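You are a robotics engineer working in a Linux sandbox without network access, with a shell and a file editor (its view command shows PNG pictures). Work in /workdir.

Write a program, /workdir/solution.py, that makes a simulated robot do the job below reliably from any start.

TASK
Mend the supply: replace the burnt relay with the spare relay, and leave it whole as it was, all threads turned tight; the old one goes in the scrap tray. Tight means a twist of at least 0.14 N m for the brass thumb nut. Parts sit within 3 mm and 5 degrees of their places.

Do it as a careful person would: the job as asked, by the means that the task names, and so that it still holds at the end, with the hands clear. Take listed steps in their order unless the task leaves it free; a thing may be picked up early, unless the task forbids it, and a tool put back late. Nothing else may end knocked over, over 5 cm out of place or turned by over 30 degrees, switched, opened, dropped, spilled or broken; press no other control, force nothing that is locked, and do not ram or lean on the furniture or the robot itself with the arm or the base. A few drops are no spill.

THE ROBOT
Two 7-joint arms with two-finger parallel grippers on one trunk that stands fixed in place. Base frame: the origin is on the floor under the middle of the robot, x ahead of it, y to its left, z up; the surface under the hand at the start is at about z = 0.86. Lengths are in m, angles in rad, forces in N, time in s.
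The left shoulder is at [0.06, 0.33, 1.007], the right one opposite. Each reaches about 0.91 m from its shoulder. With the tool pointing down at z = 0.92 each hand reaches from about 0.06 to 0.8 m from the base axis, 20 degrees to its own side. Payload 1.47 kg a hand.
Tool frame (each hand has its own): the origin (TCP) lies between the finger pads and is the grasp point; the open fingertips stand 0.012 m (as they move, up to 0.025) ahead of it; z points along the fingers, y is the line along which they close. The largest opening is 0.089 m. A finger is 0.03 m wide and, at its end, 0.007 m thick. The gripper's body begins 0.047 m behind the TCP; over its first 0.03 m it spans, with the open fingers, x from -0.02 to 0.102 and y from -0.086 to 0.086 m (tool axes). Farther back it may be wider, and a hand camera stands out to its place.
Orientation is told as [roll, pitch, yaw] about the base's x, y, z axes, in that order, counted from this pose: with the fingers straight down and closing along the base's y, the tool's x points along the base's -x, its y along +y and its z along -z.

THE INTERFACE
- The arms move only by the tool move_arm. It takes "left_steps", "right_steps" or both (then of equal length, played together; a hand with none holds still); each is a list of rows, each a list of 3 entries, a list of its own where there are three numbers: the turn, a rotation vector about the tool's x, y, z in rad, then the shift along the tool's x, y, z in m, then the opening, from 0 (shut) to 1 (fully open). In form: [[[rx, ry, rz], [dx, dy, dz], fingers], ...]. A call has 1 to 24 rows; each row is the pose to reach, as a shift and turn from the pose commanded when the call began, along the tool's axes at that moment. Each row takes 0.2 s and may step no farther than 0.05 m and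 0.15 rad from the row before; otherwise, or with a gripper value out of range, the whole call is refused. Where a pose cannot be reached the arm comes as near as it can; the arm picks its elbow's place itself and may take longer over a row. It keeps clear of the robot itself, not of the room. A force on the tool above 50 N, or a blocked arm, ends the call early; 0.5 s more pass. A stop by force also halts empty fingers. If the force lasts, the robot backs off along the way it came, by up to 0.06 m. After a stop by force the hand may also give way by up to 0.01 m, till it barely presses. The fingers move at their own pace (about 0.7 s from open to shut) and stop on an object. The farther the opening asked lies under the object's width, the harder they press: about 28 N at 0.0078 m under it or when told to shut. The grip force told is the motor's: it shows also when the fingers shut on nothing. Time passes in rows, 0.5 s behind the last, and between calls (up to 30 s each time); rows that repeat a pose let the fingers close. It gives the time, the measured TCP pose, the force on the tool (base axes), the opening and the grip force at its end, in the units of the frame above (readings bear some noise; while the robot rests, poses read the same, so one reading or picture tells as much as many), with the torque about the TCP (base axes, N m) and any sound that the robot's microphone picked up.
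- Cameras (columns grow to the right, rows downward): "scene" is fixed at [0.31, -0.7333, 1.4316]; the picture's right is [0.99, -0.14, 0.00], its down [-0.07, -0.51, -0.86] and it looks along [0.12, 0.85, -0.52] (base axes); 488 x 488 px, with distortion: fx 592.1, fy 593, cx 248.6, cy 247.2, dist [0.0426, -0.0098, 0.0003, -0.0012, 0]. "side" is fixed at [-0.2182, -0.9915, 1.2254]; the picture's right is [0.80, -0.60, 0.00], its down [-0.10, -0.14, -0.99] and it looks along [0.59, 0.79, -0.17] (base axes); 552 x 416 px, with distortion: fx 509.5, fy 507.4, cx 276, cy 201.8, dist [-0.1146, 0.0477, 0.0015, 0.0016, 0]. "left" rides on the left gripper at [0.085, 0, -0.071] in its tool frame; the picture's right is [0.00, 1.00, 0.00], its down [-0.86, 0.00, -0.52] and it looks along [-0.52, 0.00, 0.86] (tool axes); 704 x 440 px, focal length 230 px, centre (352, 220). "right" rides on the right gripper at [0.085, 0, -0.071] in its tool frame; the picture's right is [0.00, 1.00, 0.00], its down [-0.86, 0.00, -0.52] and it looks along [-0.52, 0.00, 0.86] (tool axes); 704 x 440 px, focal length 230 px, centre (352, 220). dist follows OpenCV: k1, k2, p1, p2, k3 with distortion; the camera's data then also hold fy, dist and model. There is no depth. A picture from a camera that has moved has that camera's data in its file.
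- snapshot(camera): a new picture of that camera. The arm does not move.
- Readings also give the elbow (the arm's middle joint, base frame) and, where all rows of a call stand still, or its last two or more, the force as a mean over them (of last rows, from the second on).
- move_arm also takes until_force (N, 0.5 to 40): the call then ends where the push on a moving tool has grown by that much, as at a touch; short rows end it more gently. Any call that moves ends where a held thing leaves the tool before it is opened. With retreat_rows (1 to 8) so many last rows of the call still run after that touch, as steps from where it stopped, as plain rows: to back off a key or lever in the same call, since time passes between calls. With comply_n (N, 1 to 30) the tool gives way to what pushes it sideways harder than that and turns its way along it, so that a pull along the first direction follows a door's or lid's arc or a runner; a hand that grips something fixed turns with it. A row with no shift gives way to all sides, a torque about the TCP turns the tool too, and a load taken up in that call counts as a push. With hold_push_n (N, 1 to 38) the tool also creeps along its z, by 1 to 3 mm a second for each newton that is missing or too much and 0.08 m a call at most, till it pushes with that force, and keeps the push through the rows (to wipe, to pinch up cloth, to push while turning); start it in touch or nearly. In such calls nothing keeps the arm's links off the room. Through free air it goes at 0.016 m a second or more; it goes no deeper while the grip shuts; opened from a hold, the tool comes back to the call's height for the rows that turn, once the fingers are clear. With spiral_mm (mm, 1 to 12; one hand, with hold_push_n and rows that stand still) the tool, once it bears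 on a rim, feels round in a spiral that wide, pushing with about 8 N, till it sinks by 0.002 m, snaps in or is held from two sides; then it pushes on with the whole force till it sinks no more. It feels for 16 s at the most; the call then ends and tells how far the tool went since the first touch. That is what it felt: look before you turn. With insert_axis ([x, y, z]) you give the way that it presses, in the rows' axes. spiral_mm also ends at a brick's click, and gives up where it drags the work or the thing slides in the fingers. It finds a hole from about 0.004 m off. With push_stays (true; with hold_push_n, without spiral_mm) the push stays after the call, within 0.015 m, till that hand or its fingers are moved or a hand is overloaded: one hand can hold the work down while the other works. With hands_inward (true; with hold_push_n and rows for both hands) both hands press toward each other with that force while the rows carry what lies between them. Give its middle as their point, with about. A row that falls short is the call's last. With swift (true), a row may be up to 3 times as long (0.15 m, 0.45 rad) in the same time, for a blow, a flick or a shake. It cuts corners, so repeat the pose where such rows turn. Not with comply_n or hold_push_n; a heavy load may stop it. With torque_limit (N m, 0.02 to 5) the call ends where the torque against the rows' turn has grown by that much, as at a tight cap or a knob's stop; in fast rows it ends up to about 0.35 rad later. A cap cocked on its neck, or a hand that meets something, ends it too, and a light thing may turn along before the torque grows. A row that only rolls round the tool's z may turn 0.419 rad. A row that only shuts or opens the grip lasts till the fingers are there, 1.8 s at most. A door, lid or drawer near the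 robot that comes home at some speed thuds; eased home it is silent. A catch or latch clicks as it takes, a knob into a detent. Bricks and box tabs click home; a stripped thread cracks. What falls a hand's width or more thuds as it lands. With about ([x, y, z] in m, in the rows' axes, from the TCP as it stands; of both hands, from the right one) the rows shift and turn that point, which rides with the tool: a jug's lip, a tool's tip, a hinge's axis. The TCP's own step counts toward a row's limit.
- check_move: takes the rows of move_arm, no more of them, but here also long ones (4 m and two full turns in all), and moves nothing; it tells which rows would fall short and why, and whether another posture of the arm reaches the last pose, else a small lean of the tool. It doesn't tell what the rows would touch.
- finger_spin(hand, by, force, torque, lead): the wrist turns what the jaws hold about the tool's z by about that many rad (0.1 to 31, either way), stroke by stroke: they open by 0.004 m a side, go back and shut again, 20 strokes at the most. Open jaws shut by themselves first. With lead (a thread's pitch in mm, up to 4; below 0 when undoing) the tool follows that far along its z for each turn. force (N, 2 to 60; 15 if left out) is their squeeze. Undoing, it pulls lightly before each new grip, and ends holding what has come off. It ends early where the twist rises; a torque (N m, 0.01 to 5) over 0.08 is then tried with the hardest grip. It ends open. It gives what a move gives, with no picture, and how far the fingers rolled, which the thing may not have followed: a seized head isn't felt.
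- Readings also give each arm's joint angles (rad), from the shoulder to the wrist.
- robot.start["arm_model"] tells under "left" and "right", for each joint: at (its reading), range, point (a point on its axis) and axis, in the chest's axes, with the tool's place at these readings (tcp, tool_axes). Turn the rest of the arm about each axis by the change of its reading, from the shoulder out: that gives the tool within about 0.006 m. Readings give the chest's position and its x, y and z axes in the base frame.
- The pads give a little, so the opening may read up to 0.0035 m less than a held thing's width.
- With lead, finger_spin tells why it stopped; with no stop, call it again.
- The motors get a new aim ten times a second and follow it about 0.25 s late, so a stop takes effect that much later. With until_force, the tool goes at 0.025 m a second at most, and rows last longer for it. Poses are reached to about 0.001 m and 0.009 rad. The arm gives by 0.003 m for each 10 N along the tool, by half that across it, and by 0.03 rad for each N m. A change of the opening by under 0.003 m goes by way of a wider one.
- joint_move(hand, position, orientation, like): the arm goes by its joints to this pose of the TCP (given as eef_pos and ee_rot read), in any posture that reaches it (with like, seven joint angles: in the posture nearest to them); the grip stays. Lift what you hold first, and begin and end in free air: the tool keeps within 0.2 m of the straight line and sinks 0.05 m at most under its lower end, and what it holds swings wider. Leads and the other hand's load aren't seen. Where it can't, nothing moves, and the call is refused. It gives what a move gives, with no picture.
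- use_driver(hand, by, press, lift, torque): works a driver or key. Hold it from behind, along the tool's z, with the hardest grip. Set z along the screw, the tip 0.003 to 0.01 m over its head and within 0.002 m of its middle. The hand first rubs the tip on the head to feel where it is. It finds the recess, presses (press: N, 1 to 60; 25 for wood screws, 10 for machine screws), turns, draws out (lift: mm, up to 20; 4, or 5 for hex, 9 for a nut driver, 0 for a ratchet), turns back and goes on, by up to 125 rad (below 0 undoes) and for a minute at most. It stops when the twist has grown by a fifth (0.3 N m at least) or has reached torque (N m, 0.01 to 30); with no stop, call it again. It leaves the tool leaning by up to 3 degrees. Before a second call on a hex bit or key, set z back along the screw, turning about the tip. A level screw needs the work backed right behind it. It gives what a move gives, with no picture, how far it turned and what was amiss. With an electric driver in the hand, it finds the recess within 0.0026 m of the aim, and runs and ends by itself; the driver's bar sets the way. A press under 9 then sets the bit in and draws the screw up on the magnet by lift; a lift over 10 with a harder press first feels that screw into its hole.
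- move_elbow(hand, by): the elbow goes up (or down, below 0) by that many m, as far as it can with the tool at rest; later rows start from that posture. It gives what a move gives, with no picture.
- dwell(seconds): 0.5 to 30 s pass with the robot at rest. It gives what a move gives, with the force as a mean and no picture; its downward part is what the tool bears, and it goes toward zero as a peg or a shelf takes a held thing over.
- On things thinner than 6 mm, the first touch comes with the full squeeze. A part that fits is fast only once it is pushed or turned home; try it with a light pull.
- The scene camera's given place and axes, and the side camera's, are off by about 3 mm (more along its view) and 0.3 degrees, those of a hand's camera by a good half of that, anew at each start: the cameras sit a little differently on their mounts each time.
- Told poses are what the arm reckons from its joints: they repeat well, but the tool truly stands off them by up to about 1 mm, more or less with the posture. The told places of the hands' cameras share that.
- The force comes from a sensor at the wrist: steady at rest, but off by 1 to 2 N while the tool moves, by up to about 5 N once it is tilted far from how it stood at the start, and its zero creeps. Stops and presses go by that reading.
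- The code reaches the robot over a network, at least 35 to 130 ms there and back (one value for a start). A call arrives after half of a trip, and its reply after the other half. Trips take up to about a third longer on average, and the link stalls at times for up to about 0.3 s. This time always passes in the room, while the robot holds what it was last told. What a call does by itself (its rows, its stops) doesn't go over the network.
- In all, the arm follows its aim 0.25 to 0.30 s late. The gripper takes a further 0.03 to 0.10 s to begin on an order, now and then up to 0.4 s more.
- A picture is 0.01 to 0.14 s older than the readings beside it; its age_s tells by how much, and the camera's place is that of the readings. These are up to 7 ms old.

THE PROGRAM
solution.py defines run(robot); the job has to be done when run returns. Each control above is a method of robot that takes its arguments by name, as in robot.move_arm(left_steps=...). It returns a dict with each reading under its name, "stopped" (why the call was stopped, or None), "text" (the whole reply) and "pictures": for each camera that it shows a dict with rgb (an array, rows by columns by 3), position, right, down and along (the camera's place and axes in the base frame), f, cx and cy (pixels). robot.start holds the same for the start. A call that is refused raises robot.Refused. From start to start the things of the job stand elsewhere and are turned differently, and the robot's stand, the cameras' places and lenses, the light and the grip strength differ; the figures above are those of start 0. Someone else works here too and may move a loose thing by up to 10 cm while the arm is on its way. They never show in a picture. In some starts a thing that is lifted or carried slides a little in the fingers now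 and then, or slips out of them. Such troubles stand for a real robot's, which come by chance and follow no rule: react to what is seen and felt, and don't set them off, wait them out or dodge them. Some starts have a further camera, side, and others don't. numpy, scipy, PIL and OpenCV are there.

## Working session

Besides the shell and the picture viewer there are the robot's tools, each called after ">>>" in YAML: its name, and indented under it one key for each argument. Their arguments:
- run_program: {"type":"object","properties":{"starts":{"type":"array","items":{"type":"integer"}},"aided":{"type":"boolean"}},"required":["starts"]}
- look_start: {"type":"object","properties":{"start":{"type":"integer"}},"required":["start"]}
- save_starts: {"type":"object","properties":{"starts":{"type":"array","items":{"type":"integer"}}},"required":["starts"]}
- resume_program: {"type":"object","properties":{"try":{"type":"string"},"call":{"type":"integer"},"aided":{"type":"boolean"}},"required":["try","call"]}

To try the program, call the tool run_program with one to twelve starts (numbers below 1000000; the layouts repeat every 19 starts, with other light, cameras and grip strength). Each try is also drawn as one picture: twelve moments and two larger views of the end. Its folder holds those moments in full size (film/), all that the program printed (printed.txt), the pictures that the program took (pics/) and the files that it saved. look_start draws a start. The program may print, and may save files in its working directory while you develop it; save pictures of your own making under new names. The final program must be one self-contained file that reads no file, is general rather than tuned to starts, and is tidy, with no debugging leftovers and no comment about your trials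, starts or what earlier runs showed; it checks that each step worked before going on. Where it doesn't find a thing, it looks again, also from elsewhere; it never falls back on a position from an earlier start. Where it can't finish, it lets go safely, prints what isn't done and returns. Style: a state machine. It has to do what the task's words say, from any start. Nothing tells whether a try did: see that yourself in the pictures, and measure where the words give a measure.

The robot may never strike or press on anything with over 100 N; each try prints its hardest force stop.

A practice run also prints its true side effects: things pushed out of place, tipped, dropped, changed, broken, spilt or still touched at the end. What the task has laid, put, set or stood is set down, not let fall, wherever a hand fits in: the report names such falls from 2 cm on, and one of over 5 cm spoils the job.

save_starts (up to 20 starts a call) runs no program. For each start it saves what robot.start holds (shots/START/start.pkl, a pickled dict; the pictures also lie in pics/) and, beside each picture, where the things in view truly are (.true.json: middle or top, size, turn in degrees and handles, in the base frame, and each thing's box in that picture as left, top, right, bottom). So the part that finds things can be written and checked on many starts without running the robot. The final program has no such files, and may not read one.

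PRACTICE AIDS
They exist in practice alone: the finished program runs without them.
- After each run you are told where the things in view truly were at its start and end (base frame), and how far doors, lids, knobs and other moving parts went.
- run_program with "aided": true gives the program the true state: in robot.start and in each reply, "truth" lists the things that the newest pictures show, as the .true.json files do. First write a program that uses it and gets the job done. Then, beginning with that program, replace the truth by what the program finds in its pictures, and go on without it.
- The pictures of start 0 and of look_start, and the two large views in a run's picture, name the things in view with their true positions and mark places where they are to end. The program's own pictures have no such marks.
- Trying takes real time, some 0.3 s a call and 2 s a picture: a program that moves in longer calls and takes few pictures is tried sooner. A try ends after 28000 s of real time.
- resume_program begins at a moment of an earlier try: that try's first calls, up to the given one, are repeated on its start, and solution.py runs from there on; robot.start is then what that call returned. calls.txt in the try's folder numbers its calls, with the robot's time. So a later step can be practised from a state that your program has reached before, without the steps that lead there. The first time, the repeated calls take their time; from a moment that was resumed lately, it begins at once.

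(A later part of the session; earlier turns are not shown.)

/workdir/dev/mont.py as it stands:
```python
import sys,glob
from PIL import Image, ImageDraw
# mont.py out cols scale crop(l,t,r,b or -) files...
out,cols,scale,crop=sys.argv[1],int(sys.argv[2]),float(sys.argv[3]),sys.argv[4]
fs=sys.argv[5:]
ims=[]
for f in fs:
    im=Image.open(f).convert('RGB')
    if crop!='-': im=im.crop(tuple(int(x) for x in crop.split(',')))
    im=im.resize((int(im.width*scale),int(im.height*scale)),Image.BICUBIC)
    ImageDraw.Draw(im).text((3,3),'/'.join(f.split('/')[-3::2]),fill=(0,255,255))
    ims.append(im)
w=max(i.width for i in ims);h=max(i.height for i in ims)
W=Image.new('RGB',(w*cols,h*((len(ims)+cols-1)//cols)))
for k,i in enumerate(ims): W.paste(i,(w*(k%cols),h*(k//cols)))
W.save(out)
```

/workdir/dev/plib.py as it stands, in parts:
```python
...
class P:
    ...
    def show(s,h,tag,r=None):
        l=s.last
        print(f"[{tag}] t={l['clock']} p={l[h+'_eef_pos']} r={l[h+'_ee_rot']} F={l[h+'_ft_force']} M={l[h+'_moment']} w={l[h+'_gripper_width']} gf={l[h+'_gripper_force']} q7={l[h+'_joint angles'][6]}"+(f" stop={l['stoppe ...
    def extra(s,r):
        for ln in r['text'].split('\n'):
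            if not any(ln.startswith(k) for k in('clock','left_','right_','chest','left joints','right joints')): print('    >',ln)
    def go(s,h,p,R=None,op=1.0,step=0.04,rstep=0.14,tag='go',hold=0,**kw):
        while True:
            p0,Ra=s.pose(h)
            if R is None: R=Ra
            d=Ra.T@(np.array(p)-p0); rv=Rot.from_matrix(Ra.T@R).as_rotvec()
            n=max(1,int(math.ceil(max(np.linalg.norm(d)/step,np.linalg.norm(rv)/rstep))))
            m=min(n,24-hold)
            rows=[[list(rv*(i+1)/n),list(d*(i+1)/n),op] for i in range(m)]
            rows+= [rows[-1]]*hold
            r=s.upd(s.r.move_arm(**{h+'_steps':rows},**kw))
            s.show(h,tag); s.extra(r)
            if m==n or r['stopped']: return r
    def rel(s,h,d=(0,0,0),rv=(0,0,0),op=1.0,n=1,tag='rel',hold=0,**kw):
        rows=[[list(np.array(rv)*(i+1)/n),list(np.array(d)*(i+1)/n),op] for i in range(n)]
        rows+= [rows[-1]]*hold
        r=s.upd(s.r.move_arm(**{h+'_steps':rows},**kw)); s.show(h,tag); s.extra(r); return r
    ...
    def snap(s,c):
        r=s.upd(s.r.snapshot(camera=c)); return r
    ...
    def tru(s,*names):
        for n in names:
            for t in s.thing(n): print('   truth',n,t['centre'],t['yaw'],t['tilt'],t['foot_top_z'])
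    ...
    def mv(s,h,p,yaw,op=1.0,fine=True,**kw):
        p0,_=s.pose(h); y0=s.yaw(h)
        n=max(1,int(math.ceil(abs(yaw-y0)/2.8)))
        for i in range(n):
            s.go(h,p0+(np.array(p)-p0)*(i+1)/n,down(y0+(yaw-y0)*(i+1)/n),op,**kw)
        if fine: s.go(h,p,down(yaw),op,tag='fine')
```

>>> resume_program:
  try: "004_start0"
  call: 51
  aided: true

```text
start 0: the program ran to its end; ended at 328 s after 44 calls; force stops 0; side effects: none; picture: runs/006_start0/film.png
truly, at the start (base frame, m): bench supply case middle [0.492, -0.072, 0.898], turned -112.0 degrees; supply cover middle [0.499, -0.075, 0.935], turned -112.0 degrees; spare relay middle [0.47, -0.222, 0.881], turned 164.0 degrees; brass thumb nut middle [0.531, 0.005, 0.933], turned -112.0 degrees; brass thumb nut middle [0.467, -0.155, 0.933], turned -112.0 degrees; scrap top [0.399, 0.13, 0.864], turned -90.0 degrees; scrap tray middle [0.399, 0.13, 0.875], turned -90.0 degrees; supply leaflet middle [0.746, 0.048, 0.993], turned -91.0 degrees
truly, at the end (base frame, m): bench supply case middle [0.491, -0.072, 0.898], turned -112.0 degrees; supply cover middle [0.47, -0.38, 0.871], turned -112.0 degrees; spare relay middle [0.47, -0.222, 0.881], turned 164.0 degrees; brass thumb nut middle [0.361, -0.1, 0.866], turned -71.0 degrees; brass thumb nut middle [0.36, -0.15, 0.866], turned -112.0 degrees; burnt relay middle [0.486, -0.109, 0.894], turned -112.0 degrees; scrap top [0.399, 0.13, 0.864], turned -90.0 degrees; scrap tray middle [0.399, 0.13, 0.875], turned -90.0 degrees; supply leaflet middle [0.746, 0.048, 0.993], turned -91.0 degrees
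tool got
[rel] t=307.2 p=[0.4701, -0.3797, 0.8893] r=[0.0, 0.004, -1.96] F=[-0.1, 0.1, -0.2] M=[-0.01, -0.01, 0.01] w=0.0444 gf=0.0 q7=-1.309
    > the left forearm leant on something, up to 14 N
    > stops so far: 1
[rel] t=308.5 p=[0.4694, -0.3795, 1.0187] r=[0.0, 0.005, -1.96] F=[-0.1, 0.1, -0.4] M=[-0.02, 0.0, 0.02] w=0.0444 gf=0.0 q7=-1.309
    > the left forearm leant on something, up to 16 N
    > stops so far: 1
   truth supply cover [0.47, -0.38, 0.871] -112.0 0 [0.86, 0.883]
[go] t=313.1 p=[0.4856, -0.1104, 1.0127] r=[-0.005, 0.002, 0.0] F=[0.0, 0.0, -0.2] M=[-0.01, 0.02, 0.01] w=0.0888 gf=0.0 q7=-2.658
    > the left forearm leant on something, up to 16 N
    > stops so far: 1
[fine] t=313.9 p=[0.486, -0.1082, 1.0148] r=[0.004, 0.0, 0.0] F=[-0.1, -0.1, -0.1] M=[0.02, -0.01, 0.01] w=0.0888 gf=0.1 q7=-2.66
    > the left forearm leant on something, up to 14 N
    > stops so far: 1
[go] t=317.3 p=[0.4862, -0.1086, 1.0144] r=[-0.002, 0.0, -1.747] F=[0.0, 0.0, 0.1] M=[0.01, 0.0, 0.02] w=0.0888 gf=0.0 q7=-0.913
    > the left forearm leant on something, up to 14 N
    > stops so far: 1
[go] t=320.6 p=[0.4858, -0.1096, 1.0143] r=[0.003, 0.002, 2.782] F=[0.0, -0.2, -0.2] M=[0.03, 0.0, 0.02] w=0.0888 gf=0.1 q7=0.843
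    > the left forearm leant on something, up to 14 N
    > stops so far: 1
[fine] t=321.4 p=[0.4861, -0.1091, 1.0134] r=[0.003, 0.002, 2.784] F=[0.0, 0.0, -0.1] M=[0.0, 0.01, 0.01] w=0.0888 gf=0.0 q7=0.843
    > the left forearm leant on something, up to 13 N
    > stops so far: 1
[go] t=324.6 p=[0.4863, -0.1091, 1.0142] r=[0.002, 0.005, -1.949] F=[0.1, -0.1, 0.1] M=[0.0, 0.02, 0.03] w=0.0888 gf=0.1 q7=-0.712
    > the left forearm leant on something, up to 14 N
    > stops so far: 1
[fine] t=325.5 p=[0.4862, -0.109, 1.0142] r=[0.002, 0.005, -1.949] F=[0.0, 0.0, -0.2] M=[0.0, 0.01, 0.02] w=0.0888 gf=0.0 q7=-0.712
    > the left forearm leant on something, up to 12 N
    > stops so far: 1
[go] t=326.7 p=[0.4849, -0.1088, 0.9637] r=[-0.003, -0.004, -1.958] F=[-0.1, 0.0, -0.1] M=[0.0, -0.01, 0.02] w=0.0528 gf=0.0 q7=-0.695
    > the left forearm leant on something, up to 13 N
    > stops so far: 1
[fine] t=327.6 p=[0.486, -0.1086, 0.9649] r=[-0.003, -0.004, -1.958] F=[0.0, -0.1, -0.4] M=[0.01, 0.0, 0.01] w=0.0528 gf=0.1 q7=-0.695
    > the left forearm leant on something, up to 13 N
    > stops so far: 1
   truth burnt relay [0.486, -0.109, 0.894] -112.0 0 [0.874, 0.915]
   truth bench supply case [0.491, -0.072, 0.898] -112.0 0 [0.86, 0.937]
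```

```bash
cd /workdir; d=$(ls -d runs/* | tail -1); cat $d/printed.txt | cut -c1-150; ls $d/pics; tail -1 $d/calls.txt
```

```text
[rel] t=273.6 p=[0.5315, 0.0049, 0.9908] r=[0.004, 0.003, 0.522] F=[-0.2, 0.0, -0.8] M=[0.0, -0.02, 0.01] w=0.0216 gf=27.5 q7=-2.943
[go] t=274.9 p=[0.3596, 0.1592, 1.1576] r=[0.002, 0.0, -0.004] F=[-0.3, 0.0, -0.3] M=[-0.02, -0.04, -0.01] w=0.0888 gf=0.0 q7=-2.543 stop=stopped in r
    > the left forearm leant on something, up to 35 N
    > stops so far: 1
    > stopped in row 3 (left hand): the arm was blocked (forearm on something outside); the commanded pose is now the measured one
[go] t=277.7 p=[0.3596, -0.0999, 0.9904] r=[0.004, -0.002, -0.398] F=[0.2, 0.2, -0.3] M=[-0.02, 0.04, 0.01] w=0.0216 gf=27.8 q7=-2.215
    > the left forearm leant on something, up to 20 N
    > stops so far: 1
[fine] t=278.6 p=[0.3599, -0.0999, 0.9901] r=[-0.007, 0.005, -0.398] F=[-0.2, 0.1, -0.4] M=[-0.02, -0.02, 0.01] w=0.0216 gf=27.8 q7=-2.211
    > the left forearm leant on something, up to 13 N
    > stops so far: 1
[go] t=280.0 p=[0.3602, -0.1001, 0.8953] r=[0.002, -0.002, -0.402] F=[-0.1, 0.2, -0.4] M=[-0.03, 0.0, 0.01] w=0.0216 gf=27.7 q7=-2.18
    > the left forearm leant on something, up to 15 N
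    > stops so far: 1
[fine] t=280.9 p=[0.3603, -0.0996, 0.8951] r=[0.002, 0.0, -0.402] F=[-0.1, 0.0, -0.3] M=[0.0, 0.01, 0.01] w=0.0216 gf=28.0 q7=-2.178
    > the left forearm leant on something, up to 15 N
    > stops so far: 1
[rel] t=282.9 p=[0.361, -0.0996, 0.8864] r=[0.002, 0.0, -0.403] F=[-0.5, 0.1, 0.3] M=[0.0, -0.01, 0.01] w=0.0216 gf=28.1 q7=-2.173 stop=stopped in row
    > the left forearm leant on something, up to 15 N
    > stops so far: 1
    > stopped in row 7 (right hand): the force on the tool changed by as much as was asked; the commanded pose now lies on the row's line, as far alon
[rel] t=284.4 p=[0.3604, -0.0998, 0.8864] r=[0.002, 0.0, -0.403] F=[0.1, 0.0, 0.0] M=[-0.01, 0.02, 0.01] w=0.0352 gf=0.1 q7=-2.175
    > the left forearm leant on something, up to 14 N
    > stops so far: 1
[rel] t=285.6 p=[0.3605, -0.0999, 1.016] r=[0.003, -0.002, -0.403] F=[-0.1, 0.2, -0.1] M=[-0.03, 0.0, 0.0] w=0.0352 gf=0.0 q7=-2.203
    > the left forearm leant on something, up to 18 N
    > stops so far: 1
   truth brass thumb nut [0.361, -0.1, 0.866] -71.0 0 [0.86, 0.873]
   truth brass thumb nut [0.36, -0.15, 0.866] -112.0 0 [0.86, 0.873]
[go] t=288.8 p=[0.4991, -0.0746, 1.0351] r=[-0.005, -0.003, -1.953] F=[-0.3, -0.1, -0.1] M=[0.01, -0.04, 0.01] w=0.0444 gf=0.2 q7=-0.625
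    > the left forearm leant on something, up to 16 N
    > stops so far: 1
[fine] t=289.7 p=[0.499, -0.0749, 1.0352] r=[0.005, 0.0, -1.951] F=[-0.3, 0.0, 0.1] M=[-0.01, -0.03, 0.01] w=0.0444 gf=0.1 q7=-0.627
    > the left forearm leant on something, up to 16 N
    > stops so far: 1
[go] t=291.2 p=[0.4981, -0.0754, 0.9541] r=[0.002, -0.002, -1.96] F=[-0.3, 0.1, -0.1] M=[-0.02, -0.03, 0.02] w=0.0444 gf=0.1 q7=-0.602
    > the left forearm leant on something, up to 16 N
    > stops so far: 1
[fine] t=292.0 p=[0.5001, -0.0746, 0.9539] r=[0.0, 0.003, -1.953] F=[-0.2, -0.4, -0.3] M=[0.05, -0.03, 0.01] w=0.0444 gf=0.0 q7=-0.613
    > the left forearm leant on something, up to 16 N
    > stops so far: 1
[rel] t=294.0 p=[0.4999, -0.0749, 0.9535] r=[-0.002, 0.003, -1.953] F=[-0.4, 0.0, 1.1] M=[-0.26, -0.04, -0.03] w=0.014 gf=27.9 q7=-0.613
    > the left forearm leant on something, up to 15 N
    > stops so far: 1
[rel] t=296.2 p=[0.4997, -0.075, 0.9687] r=[-0.002, 0.003, -1.953] F=[0.0, -0.1, -1.9] M=[0.01, 0.0, 0.01] w=0.014 gf=27.5 q7=-0.618
    > the left forearm leant on something, up to 15 N
    > stops so far: 1
   truth supply cover [0.499, -0.076, 0.951] -112.0 0 [0.939, 0.963]
[rel] t=297.9 p=[0.4998, -0.075, 1.0084] r=[-0.002, 0.003, -1.953] F=[0.0, 0.1, -1.8] M=[-0.02, 0.01, 0.01] w=0.014 gf=28.1 q7=-0.627
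    > the left forearm leant on something, up to 15 N
    > stops so far: 1
   truth supply cover [0.499, -0.076, 0.99] -112.0 0 [0.979, 1.002]
[go] t=300.3 p=[0.4697, -0.3807, 1.0001] r=[0.0, -0.002, -1.96] F=[0.1, 0.1, -1.7] M=[-0.02, 0.03, 0.01] w=0.014 gf=27.3 q7=-1.309
    > the left forearm leant on something, up to 20 N
    > stops so far: 1
[fine] t=301.1 p=[0.47, -0.3793, 1.0002] r=[0.0, -0.004, -1.951] F=[-0.2, -0.1, -1.8] M=[0.01, -0.02, 0.01] w=0.014 gf=28.2 q7=-1.314
    > the left forearm leant on something, up to 13 N
    > stops so far: 1
   truth supply cover [0.469, -0.38, 0.982] -112.0 0 [0.97, 0.995]
[go] t=302.5 p=[0.4704, -0.3795, 0.9004] r=[-0.002, 0.005, -1.951] F=[0.0, 0.0, -1.5] M=[0.0, 0.0, 0.01] w=0.014 gf=28.0 q7=-1.319
    > the left forearm leant on something, up to 18 N
    > stops so far: 1
[fine] t=303.4 p=[0.4702, -0.3795, 0.8995] r=[0.0, -0.004, -1.96] F=[-0.2, 0.0, -1.6] M=[-0.01, -0.02, 0.01] w=0.014 gf=27.8 q7=-1.302
    > the left forearm leant on something, up to 14 N
    > stops so far: 1
[rel] t=305.5 p=[0.4704, -0.3799, 0.8894] r=[0.0, 0.004, -1.96] F=[-0.2, -0.1, -1.8] M=[0.0, -0.01, 0.02] w=0.014 gf=27.7 q7=-1.309 stop=stopped in ro
    > the left forearm leant on something, up to 17 N
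    > stops so far: 1
    > stopped in row 8 (right hand): the force on the tool changed by as much as was asked; the commanded pose now lies on the row's line, as far alon
[rel] t=307.2 p=[0.4701, -0.3797, 0.8893] r=[0.0, 0.004, -1.96] F=[-0.1, 0.1, -0.2] M=[-0.01, -0.01, 0.01] w=0.0444 gf=0.0 q7=-1.309
    > the left forearm leant on something, up to 14 N
    > stops so far: 1
[rel] t=308.5 p=[0.4694, -0.3795, 1.0187] r=[0.0, 0.005, -1.96] F=[-0.1, 0.1, -0.4] M=[-0.02, 0.0, 0.02] w=0.0444 gf=0.0 q7=-1.309
    > the left forearm leant on something, up to 16 N
    > stops so far: 1
   truth supply cover [0.47, -0.38, 0.871] -112.0 0 [0.86, 0.883]
[go] t=313.1 p=[0.4856, -0.1104, 1.0127] r=[-0.005, 0.002, 0.0] F=[0.0, 0.0, -0.2] M=[-0.01, 0.02, 0.01] w=0.0888 gf=0.0 q7=-2.658
    > the left forearm leant on something, up to 16 N
    > stops so far: 1
[fine] t=313.9 p=[0.486, -0.1082, 1.0148] r=[0.004, 0.0, 0.0] F=[-0.1, -0.1, -0.1] M=[0.02, -0.01, 0.01] w=0.0888 gf=0.1 q7=-2.66
    > the left forearm leant on something, up to 14 N
    > stops so far: 1
[go] t=317.3 p=[0.4862, -0.1086, 1.0144] r=[-0.002, 0.0, -1.747] F=[0.0, 0.0, 0.1] M=[0.01, 0.0, 0.02] w=0.0888 gf=0.0 q7=-0.913
    > the left forearm leant on something, up to 14 N
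    > stops so far: 1
[go] t=320.6 p=[0.4858, -0.1096, 1.0143] r=[0.003, 0.002, 2.782] F=[0.0, -0.2, -0.2] M=[0.03, 0.0, 0.02] w=0.0888 gf=0.1 q7=0.843
    > the left forearm leant on something, up to 14 N
    > stops so far: 1
[fine] t=321.4 p=[0.4861, -0.1091, 1.0134] r=[0.003, 0.002, 2.784] F=[0.0, 0.0, -0.1] M=[0.0, 0.01, 0.01] w=0.0888 gf=0.0 q7=0.843
    > the left forearm leant on something, up to 13 N
    > stops so far: 1
[go] t=324.6 p=[0.4863, -0.1091, 1.0142] r=[0.002, 0.005, -1.949] F=[0.1, -0.1, 0.1] M=[0.0, 0.02, 0.03] w=0.0888 gf=0.1 q7=-0.712
    > the left forearm leant on something, up to 14 N
    > stops so far: 1
[fine] t=325.5 p=[0.4862, -0.109, 1.0142] r=[0.002, 0.005, -1.949] F=[0.0, 0.0, -0.2] M=[0.0, 0.01, 0.02] w=0.0888 gf=0.0 q7=-0.712
    > the left forearm leant on something, up to 12 N
    > stops so far: 1
[go] t=326.7 p=[0.4849, -0.1088, 0.9637] r=[-0.003, -0.004, -1.958] F=[-0.1, 0.0, -0.1] M=[0.0, -0.01, 0.02] w=0.0528 gf=0.0 q7=-0.695
    > the left forearm leant on something, up to 13 N
    > stops so far: 1
[fine] t=327.6 p=[0.486, -0.1086, 0.9649] r=[-0.003, -0.004, -1.958] F=[0.0, -0.1, -0.4] M=[0.01, 0.0, 0.01] w=0.0528 gf=0.1 q7=-0.695
    > the left forearm leant on something, up to 13 N
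    > stops so far: 1
   truth burnt relay [0.486, -0.109, 0.894] -112.0 0 [0.874, 0.915]
   truth bench supply case [0.491, -0.072, 0.898] -112.0 0 [0.86, 0.937]
065_right.json
065_right.png
067_right.json
067_right.png
077_right.json
077_right.png
080_right.json
080_right.png
083_right.json
083_right.png
085_right.json
085_right.png
089_right.json
089_right.png
092_right.json
092_right.png
098_right.json
098_right.png
102_right.json
102_right.png
106_right.json
106_right.png
109_right.json
109_right.png
112_right.json
112_right.png
95 327.7 s snapshot
```

```bash
cd /workdir; python3 dev/mont.py v/a.png 2 1.5 100,20,604,400 runs/006_start0/pics/{065,083,089,098,102,106,109,112}_right.png
```

```text
(no output)
```

View /workdir/v/a.png

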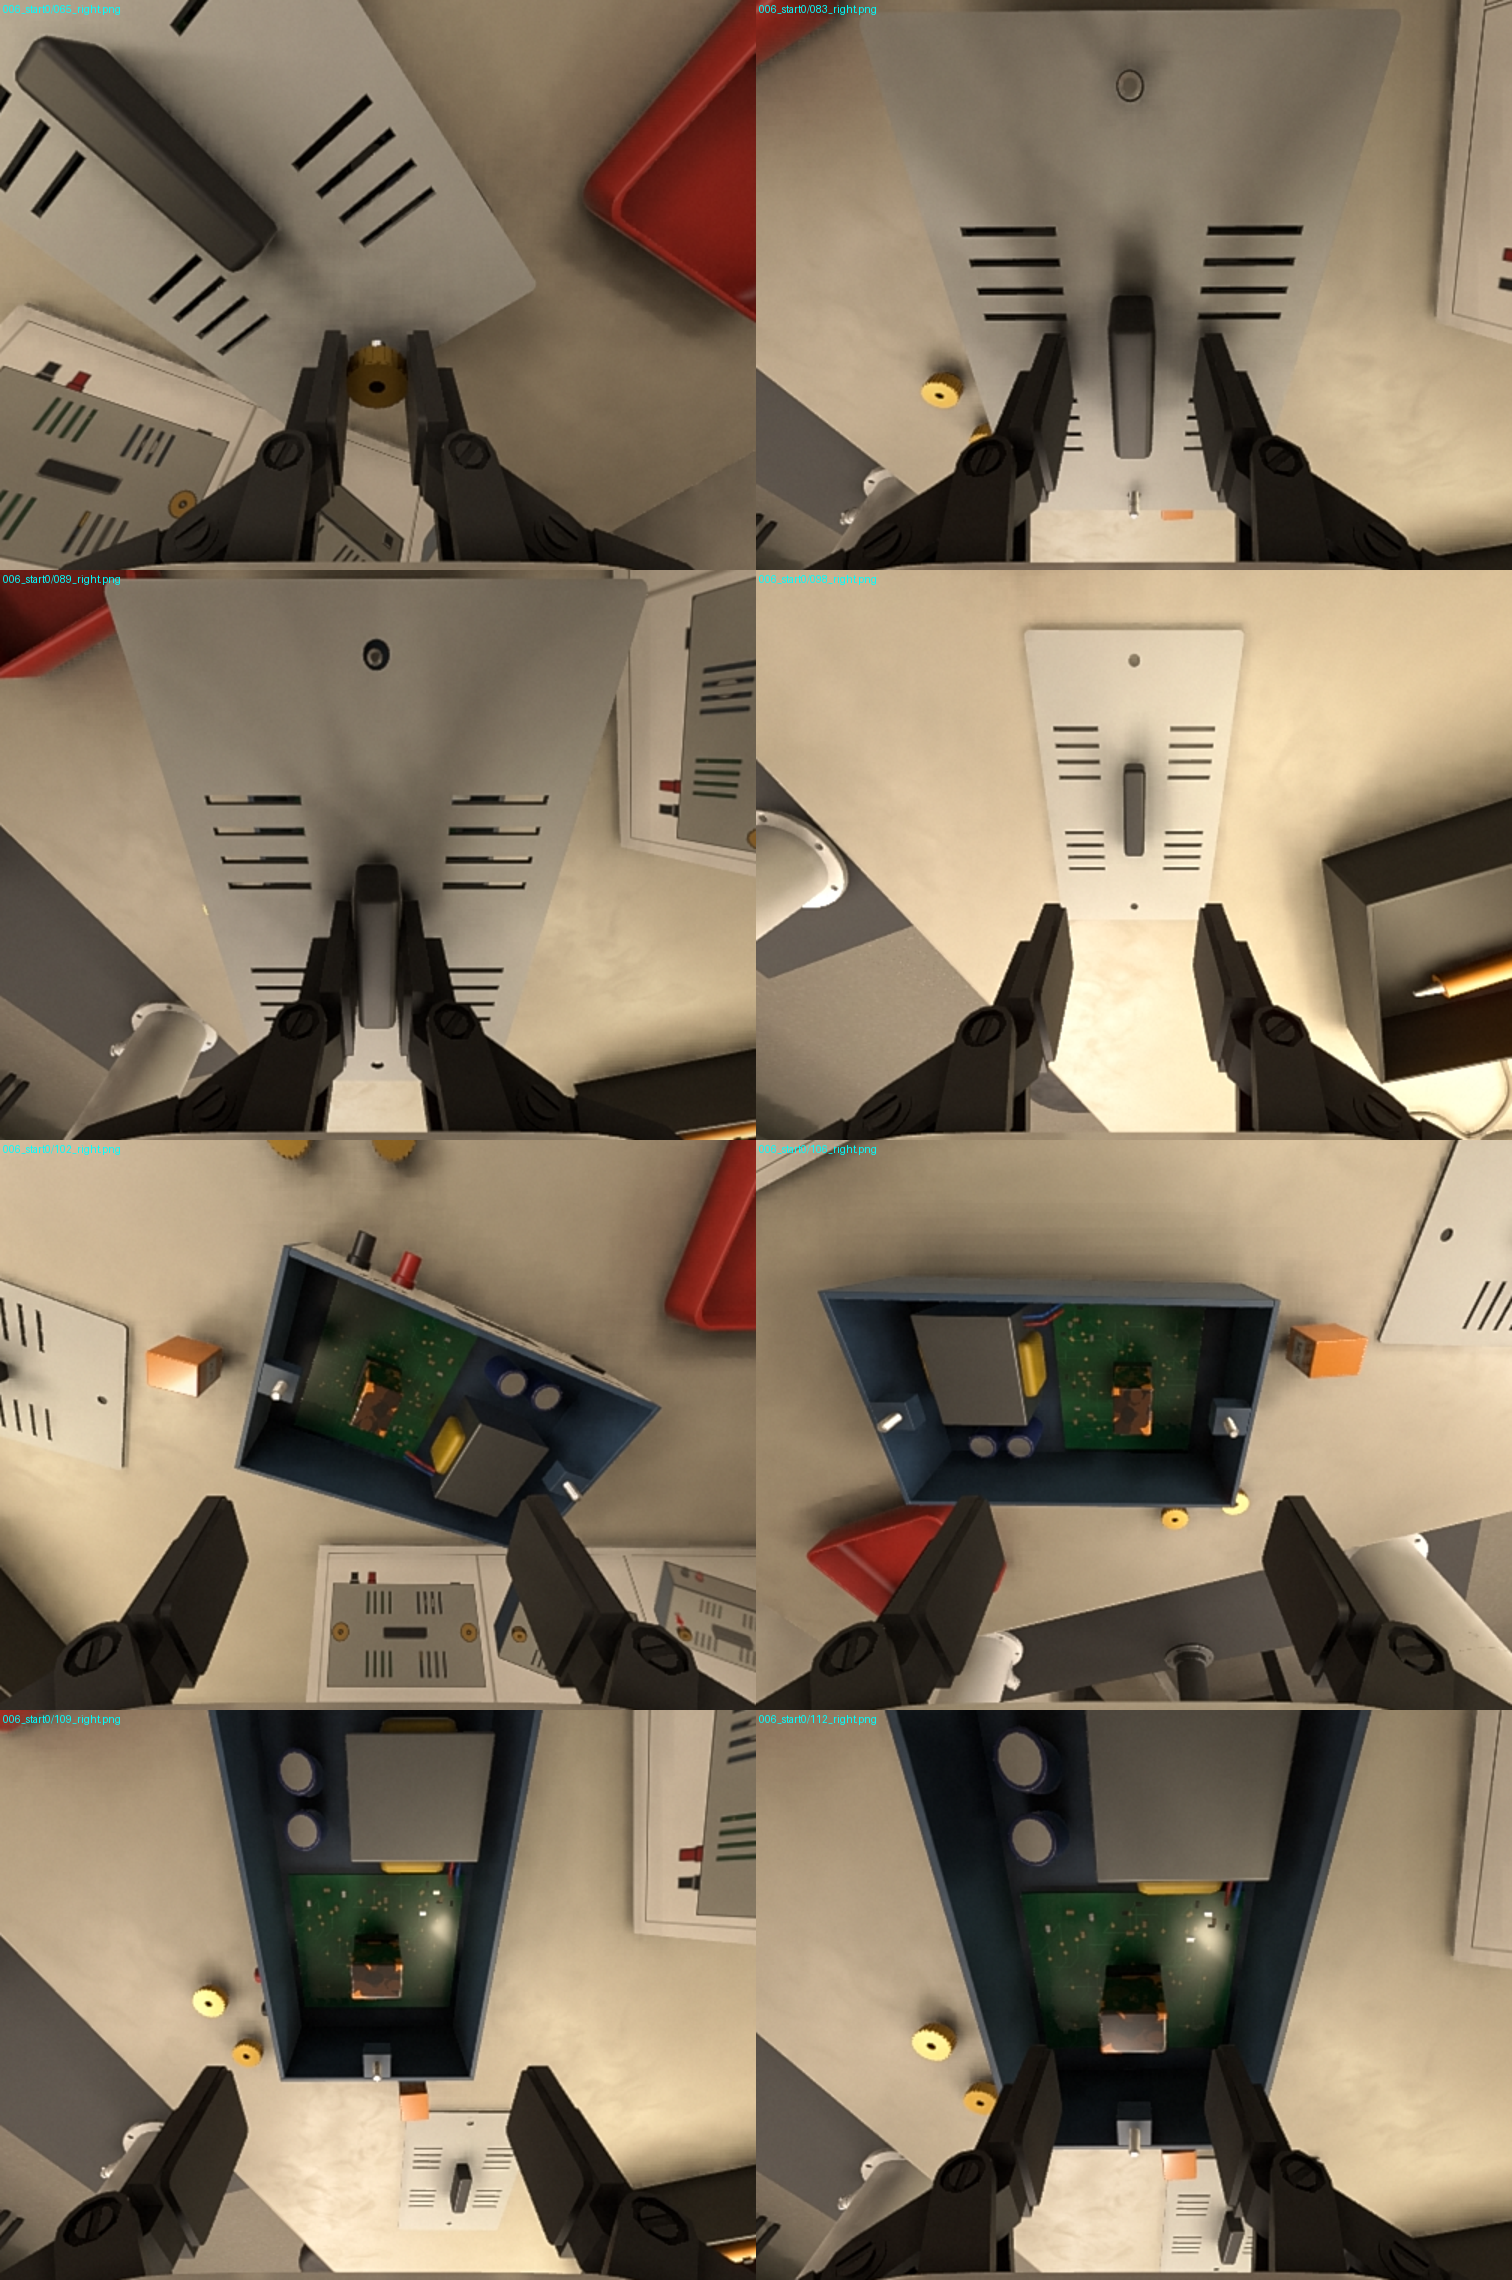

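```bash
cd /workdir; python3 - <<'EOF'
s=open('dev/plib.py').read()
s=s.replace("'left joints','right joints'))","'left joints','right joints','the left forearm leant','stops so far','stopped in'))")
s=s.replace("""stop={l['stopped']}\"""","""stop={l['stopped'][:90]}\"""")
s=s.replace("s.show(h,tag); s.extra(r)\n            if m==n","(s.show(h,tag) if (r['stopped'] or tag!='go') else 0); s.extra(r)\n            if m==n")
open('dev/plib.py','w').write(s)
EOF
cat > dev/e5.py <<'EOF'
def run(robot):
    p=P(robot); h='right'
    p.rel('left',d=(0,-0.04,0))
    b=np.array([0.486,-0.109,0.894]); yaw=math.radians(-112)
    p.mv(h,[b[0],b[1],0.921],yaw,op=.5); p.snap(h)
    p.rel(h,op=0,hold=2); p.snap(h)
    for i in range(8):
        p.rel(h,d=(0,0,-0.0015),op=0,hold=2); p.tru('burnt relay')
    p.rel(h,d=(0,0,-0.06),op=0,n=3); p.snap(h); p.tru('burnt relay','bench supply case')
    p.mv(h,[0.42,-0.12,1.10],yaw,op=0); p.snap('left'); p.snap('scene')
    p.mv(h,[0.40,-0.23,1.0],yaw,op=0)
    p.mv(h,[0.40,-0.23,0.915],yaw,op=0)
    p.rel(h,d=(0,0,0.02),n=10,op=0,until_force=3)
    p.rel(h,op=0.6,hold=2)
    p.rel(h,d=(0,0,-0.13),n=3,op=0.6); p.snap(h); p.tru('burnt relay')
    for y in(-0.38,-3.52,-1.95):
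        p.mv(h,b+[0,0,0.075],y,op=1); p.snap(h)
    p.mv(h,[b[0],b[1],0.935],yaw,op=.5); p.snap(h)
    p.mv(h,b+[0,0,0.12],yaw,op=1)
    s=np.array([0.47,-0.222,0.881])
    for y in(-1.85,-3.42,-4.99):
        p.mv(h,s+[0,0,0.08],y,op=1); p.snap(h)
EOF
cat dev/plib.py dev/e5.py > solution.py
```

```text
(no output)
```

>>> resume_program:
  try: "006_start0"
  call: 95
  aided: true

```text
start 0: the program ran to its end; ended at 386 s after 52 calls; force stops 0; side effects: none; picture: runs/007_start0/film.png
truly, at the start (base frame, m): bench supply case middle [0.492, -0.072, 0.898], turned -112.0 degrees; supply cover middle [0.499, -0.075, 0.935], turned -112.0 degrees; spare relay middle [0.47, -0.222, 0.881], turned 164.0 degrees; brass thumb nut middle [0.531, 0.005, 0.933], turned -112.0 degrees; brass thumb nut middle [0.467, -0.155, 0.933], turned -112.0 degrees; scrap top [0.399, 0.13, 0.864], turned -90.0 degrees; scrap tray middle [0.399, 0.13, 0.875], turned -90.0 degrees; supply leaflet middle [0.746, 0.048, 0.993], turned -91.0 degrees
truly, at the end (base frame, m): bench supply case middle [0.491, -0.072, 0.898], turned -112.0 degrees; supply cover middle [0.469, -0.38, 0.871], turned -112.0 degrees; spare relay middle [0.47, -0.222, 0.881], turned 164.0 degrees; brass thumb nut middle [0.361, -0.101, 0.866], turned -68.0 degrees; brass thumb nut middle [0.36, -0.15, 0.866], turned -112.0 degrees; burnt relay middle [0.4, -0.228, 0.881], turned -111.0 degrees; scrap top [0.399, 0.13, 0.864], turned -90.0 degrees; scrap tray middle [0.399, 0.13, 0.875], turned -90.0 degrees; supply leaflet middle [0.746, 0.048, 0.993], turned -91.0 degrees
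[0.486, -0.1099, 0.933] r=[-0.002, -0.002, -1.955] F=[-0.1, -0.2, -0.3] M=[0.03, -0.01, 0.02] w=0.028 gf=27.7 q7=-0.695
   truth burnt relay [0.486, -0.109, 0.906] -112.0 0 [0.885, 0.927]
[rel] t=343.4 p=[0.4858, -0.1102, 0.993] r=[-0.004, -0.004, -1.957] F=[-0.1, -0.2, -0.6] M=[0.02, -0.01, 0.01] w=0.028 gf=27.4 q7=-0.705
   truth burnt relay [0.486, -0.109, 0.966] -112.0 0 [0.945, 0.987]
   truth bench supply case [0.491, -0.072, 0.898] -112.0 0 [0.86, 0.937]
[fine] t=345.8 p=[0.4206, -0.1204, 1.1006] r=[0.001, 0.002, -1.957] F=[0.0, 0.0, -0.5] M=[0.0, 0.0, 0.02] w=0.028 gf=28.1 q7=-0.703
[fine] t=348.4 p=[0.4004, -0.2299, 0.9995] r=[0.002, -0.007, -1.958] F=[-0.1, 0.1, -0.2] M=[-0.02, 0.0, 0.02] w=0.028 gf=28.0 q7=-0.925
[fine] t=350.6 p=[0.4005, -0.2298, 0.9151] r=[-0.007, 0.002, -1.946] F=[-0.1, -0.2, -0.2] M=[0.03, 0.01, 0.02] w=0.028 gf=28.1 q7=-0.942
[rel] t=352.3 p=[0.3995, -0.2299, 0.9076] r=[-0.005, 0.002, -1.946] F=[-0.1, -0.1, 0.0] M=[0.02, 0.0, 0.02] w=0.028 gf=28.3 q7=-0.942 stop=stopped in row 5 (right hand): the force on the tool changed by as much as was asked; the 
[rel] t=353.7 p=[0.3995, -0.2299, 0.9076] r=[-0.007, 0.002, -1.946] F=[0.0, 0.0, 0.0] M=[0.0, 0.01, 0.02] w=0.0528 gf=0.0 q7=-0.942
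[rel] t=355.0 p=[0.4005, -0.2307, 1.037] r=[-0.004, 0.004, -1.948] F=[-0.1, -0.2, -0.5] M=[0.02, 0.0, 0.02] w=0.0528 gf=0.0 q7=-0.942
   truth burnt relay [0.4, -0.228, 0.881] -111.0 0 [0.86, 0.901]
[fine] t=359.2 p=[0.486, -0.1093, 0.9688] r=[-0.004, -0.002, -0.378] F=[0.1, 0.0, -0.3] M=[-0.01, 0.02, 0.02] w=0.0888 gf=0.1 q7=-2.279
[fine] t=366.3 p=[0.4852, -0.1087, 0.9685] r=[0.005, 0.005, 2.768] F=[-0.1, -0.1, -0.3] M=[0.01, -0.01, 0.02] w=0.0888 gf=0.2 q7=0.862
[fine] t=370.4 p=[0.4861, -0.1092, 0.969] r=[0.0, 0.0, -1.956] F=[-0.2, 0.1, 0.0] M=[-0.02, -0.01, 0.02] w=0.0888 gf=0.0 q7=-0.705
[fine] t=372.9 p=[0.4871, -0.1089, 0.9348] r=[0.002, 0.003, -1.951] F=[-0.1, -0.5, 0.0] M=[0.06, 0.0, 0.01] w=0.0444 gf=0.2 q7=-0.709
[fine] t=375.6 p=[0.4861, -0.1093, 1.0136] r=[0.003, 0.003, -1.952] F=[0.0, -0.1, 0.1] M=[0.01, 0.02, 0.02] w=0.0888 gf=0.0 q7=-0.712
[fine] t=377.9 p=[0.4702, -0.2223, 0.9614] r=[-0.002, -0.007, -1.85] F=[-0.1, 0.0, -0.2] M=[0.0, 0.0, 0.01] w=0.0888 gf=0.0 q7=-1.026
[fine] t=381.9 p=[0.4698, -0.222, 0.961] r=[-0.004, 0.002, 2.864] F=[-0.1, -0.1, -0.1] M=[0.01, -0.01, 0.02] w=0.0888 gf=0.0 q7=0.524
[fine] t=386.0 p=[0.4701, -0.222, 0.961] r=[0.002, 0.003, 1.297] F=[0.0, -0.1, -0.2] M=[0.01, 0.01, 0.02] w=0.0888 gf=0.0 q7=2.08
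```

```bash
cd /workdir; d=$(ls -d runs/* | tail -1); head -32 $d/printed.txt | cut -c1-150; ls $d/pics/*.png | xargs -n1 basename | tr '\n' ' '; tail -1 $d/calls.txt
```

```text
[rel] t=328.3 p=[0.3597, 0.1198, 1.1567] r=[0.004, -0.002, 0.0] F=[-0.4, -0.1, -0.3] M=[-0.01, -0.06, 0.0] w=0.0888 gf=0.1 q7=-2.477
[fine] t=330.2 p=[0.4862, -0.11, 0.9211] r=[-0.004, -0.002, -1.955] F=[-0.1, 0.1, -0.1] M=[-0.01, 0.0, 0.02] w=0.044 gf=0.1 q7=-0.693
[rel] t=331.8 p=[0.4856, -0.11, 0.9213] r=[-0.002, -0.004, -1.955] F=[-0.7, -0.2, 2.5] M=[-0.03, -0.01, 0.02] w=0.028 gf=27.7 q7=-0.691
[rel] t=333.2 p=[0.4856, -0.11, 0.9213] r=[-0.002, -0.002, -1.955] F=[0.6, 0.5, -2.3] M=[0.0, -0.04, 0.03] w=0.028 gf=28.4 q7=-0.691
   truth burnt relay [0.486, -0.109, 0.894] -112.0 0 [0.874, 0.915]
[rel] t=334.5 p=[0.4856, -0.11, 0.9213] r=[-0.002, -0.002, -1.955] F=[0.6, 0.4, -5.6] M=[0.05, -0.05, 0.04] w=0.028 gf=27.8 q7=-0.691
   truth burnt relay [0.486, -0.109, 0.894] -112.0 0 [0.874, 0.915]
[rel] t=335.8 p=[0.4855, -0.11, 0.9216] r=[-0.004, -0.002, -1.955] F=[0.9, 0.8, -10.3] M=[0.06, -0.05, 0.02] w=0.028 gf=28.5 q7=-0.691
   truth burnt relay [0.486, -0.109, 0.895] -112.0 0 [0.874, 0.915]
[rel] t=337.0 p=[0.4856, -0.1101, 0.9237] r=[-0.004, -0.002, -1.955] F=[-0.1, 0.6, -10.3] M=[0.0, 0.0, 0.01] w=0.028 gf=28.2 q7=-0.693
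   truth burnt relay [0.486, -0.109, 0.897] -112.0 0 [0.876, 0.917]
[rel] t=338.3 p=[0.4861, -0.1098, 0.9291] r=[-0.002, -0.002, -1.955] F=[-0.8, -1.8, 2.7] M=[-0.44, 0.14, 0.01] w=0.028 gf=28.4 q7=-0.693
    > heard: pop
   truth burnt relay [0.486, -0.108, 0.902] -112.0 0 [0.881, 0.923]
[rel] t=339.6 p=[0.4861, -0.1097, 0.9295] r=[-0.002, -0.002, -1.955] F=[-0.1, 0.0, -0.3] M=[0.0, -0.01, 0.02] w=0.028 gf=27.6 q7=-0.693
   truth burnt relay [0.486, -0.108, 0.902] -112.0 0 [0.882, 0.923]
[rel] t=340.8 p=[0.4862, -0.1098, 0.9311] r=[-0.004, -0.002, -1.957] F=[-0.1, -0.2, -0.4] M=[0.02, -0.01, 0.02] w=0.028 gf=28.0 q7=-0.695
   truth burnt relay [0.486, -0.109, 0.904] -112.0 0 [0.883, 0.925]
[rel] t=342.1 p=[0.486, -0.1099, 0.933] r=[-0.002, -0.002, -1.955] F=[-0.1, -0.2, -0.3] M=[0.03, -0.01, 0.02] w=0.028 gf=27.7 q7=-0.695
   truth burnt relay [0.486, -0.109, 0.906] -112.0 0 [0.885, 0.927]
[rel] t=343.4 p=[0.4858, -0.1102, 0.993] r=[-0.004, -0.004, -1.957] F=[-0.1, -0.2, -0.6] M=[0.02, -0.01, 0.01] w=0.028 gf=27.4 q7=-0.705
   truth burnt relay [0.486, -0.109, 0.966] -112.0 0 [0.945, 0.987]
   truth bench supply case [0.491, -0.072, 0.898] -112.0 0 [0.86, 0.937]
[fine] t=345.8 p=[0.4206, -0.1204, 1.1006] r=[0.001, 0.002, -1.957] F=[0.0, 0.0, -0.5] M=[0.0, 0.0, 0.02] w=0.028 gf=28.1 q7=-0.703
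[fine] t=348.4 p=[0.4004, -0.2299, 0.9995] r=[0.002, -0.007, -1.958] F=[-0.1, 0.1, -0.2] M=[-0.02, 0.0, 0.02] w=0.028 gf=28.0 q7=-0.925
[fine] t=350.6 p=[0.4005, -0.2298, 0.9151] r=[-0.007, 0.002, -1.946] F=[-0.1, -0.2, -0.2] M=[0.03, 0.01, 0.02] w=0.028 gf=28.1 q7=-0.942
[rel] t=352.3 p=[0.3995, -0.2299, 0.9076] r=[-0.005, 0.002, -1.946] F=[-0.1, -0.1, 0.0] M=[0.02, 0.0, 0.02] w=0.028 gf=28.3 q7=-0.942 stop=stopped in 
[rel] t=353.7 p=[0.3995, -0.2299, 0.9076] r=[-0.007, 0.002, -1.946] F=[0.0, 0.0, 0.0] M=[0.0, 0.01, 0.02] w=0.0528 gf=0.0 q7=-0.942
[rel] t=355.0 p=[0.4005, -0.2307, 1.037] r=[-0.004, 0.004, -1.948] F=[-0.1, -0.2, -0.5] M=[0.02, 0.0, 0.02] w=0.0528 gf=0.0 q7=-0.942
   truth burnt relay [0.4, -0.228, 0.881] -111.0 0 [0.86, 0.901]
[fine] t=359.2 p=[0.486, -0.1093, 0.9688] r=[-0.004, -0.002, -0.378] F=[0.1, 0.0, -0.3] M=[-0.01, 0.02, 0.02] w=0.0888 gf=0.1 q7=-2.279
[fine] t=366.3 p=[0.4852, -0.1087, 0.9685] r=[0.005, 0.005, 2.768] F=[-0.1, -0.1, -0.3] M=[0.01, -0.01, 0.02] w=0.0888 gf=0.2 q7=0.862
114_right.png 118_right.png 120_right.png 131_right.png 134_left.png 135_scene.png 143_right.png 146_right.png 151_right.png 154_right.png 157_right.png 162_right.png 165_right.png 169_right.png 147 386.1 s snapshot
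```

```bash
cd /workdir; python3 dev/mont.py v/a.png 3 3 262,170,442,350 runs/007_start0/pics/{120,131,143,146,151,154,157,162,165,169}_right.png; python3 dev/mont.py v/b.png 2 1.5 - runs/007_start0/pics/{134_left,135_scene}.png
```

```text
(no output)
```

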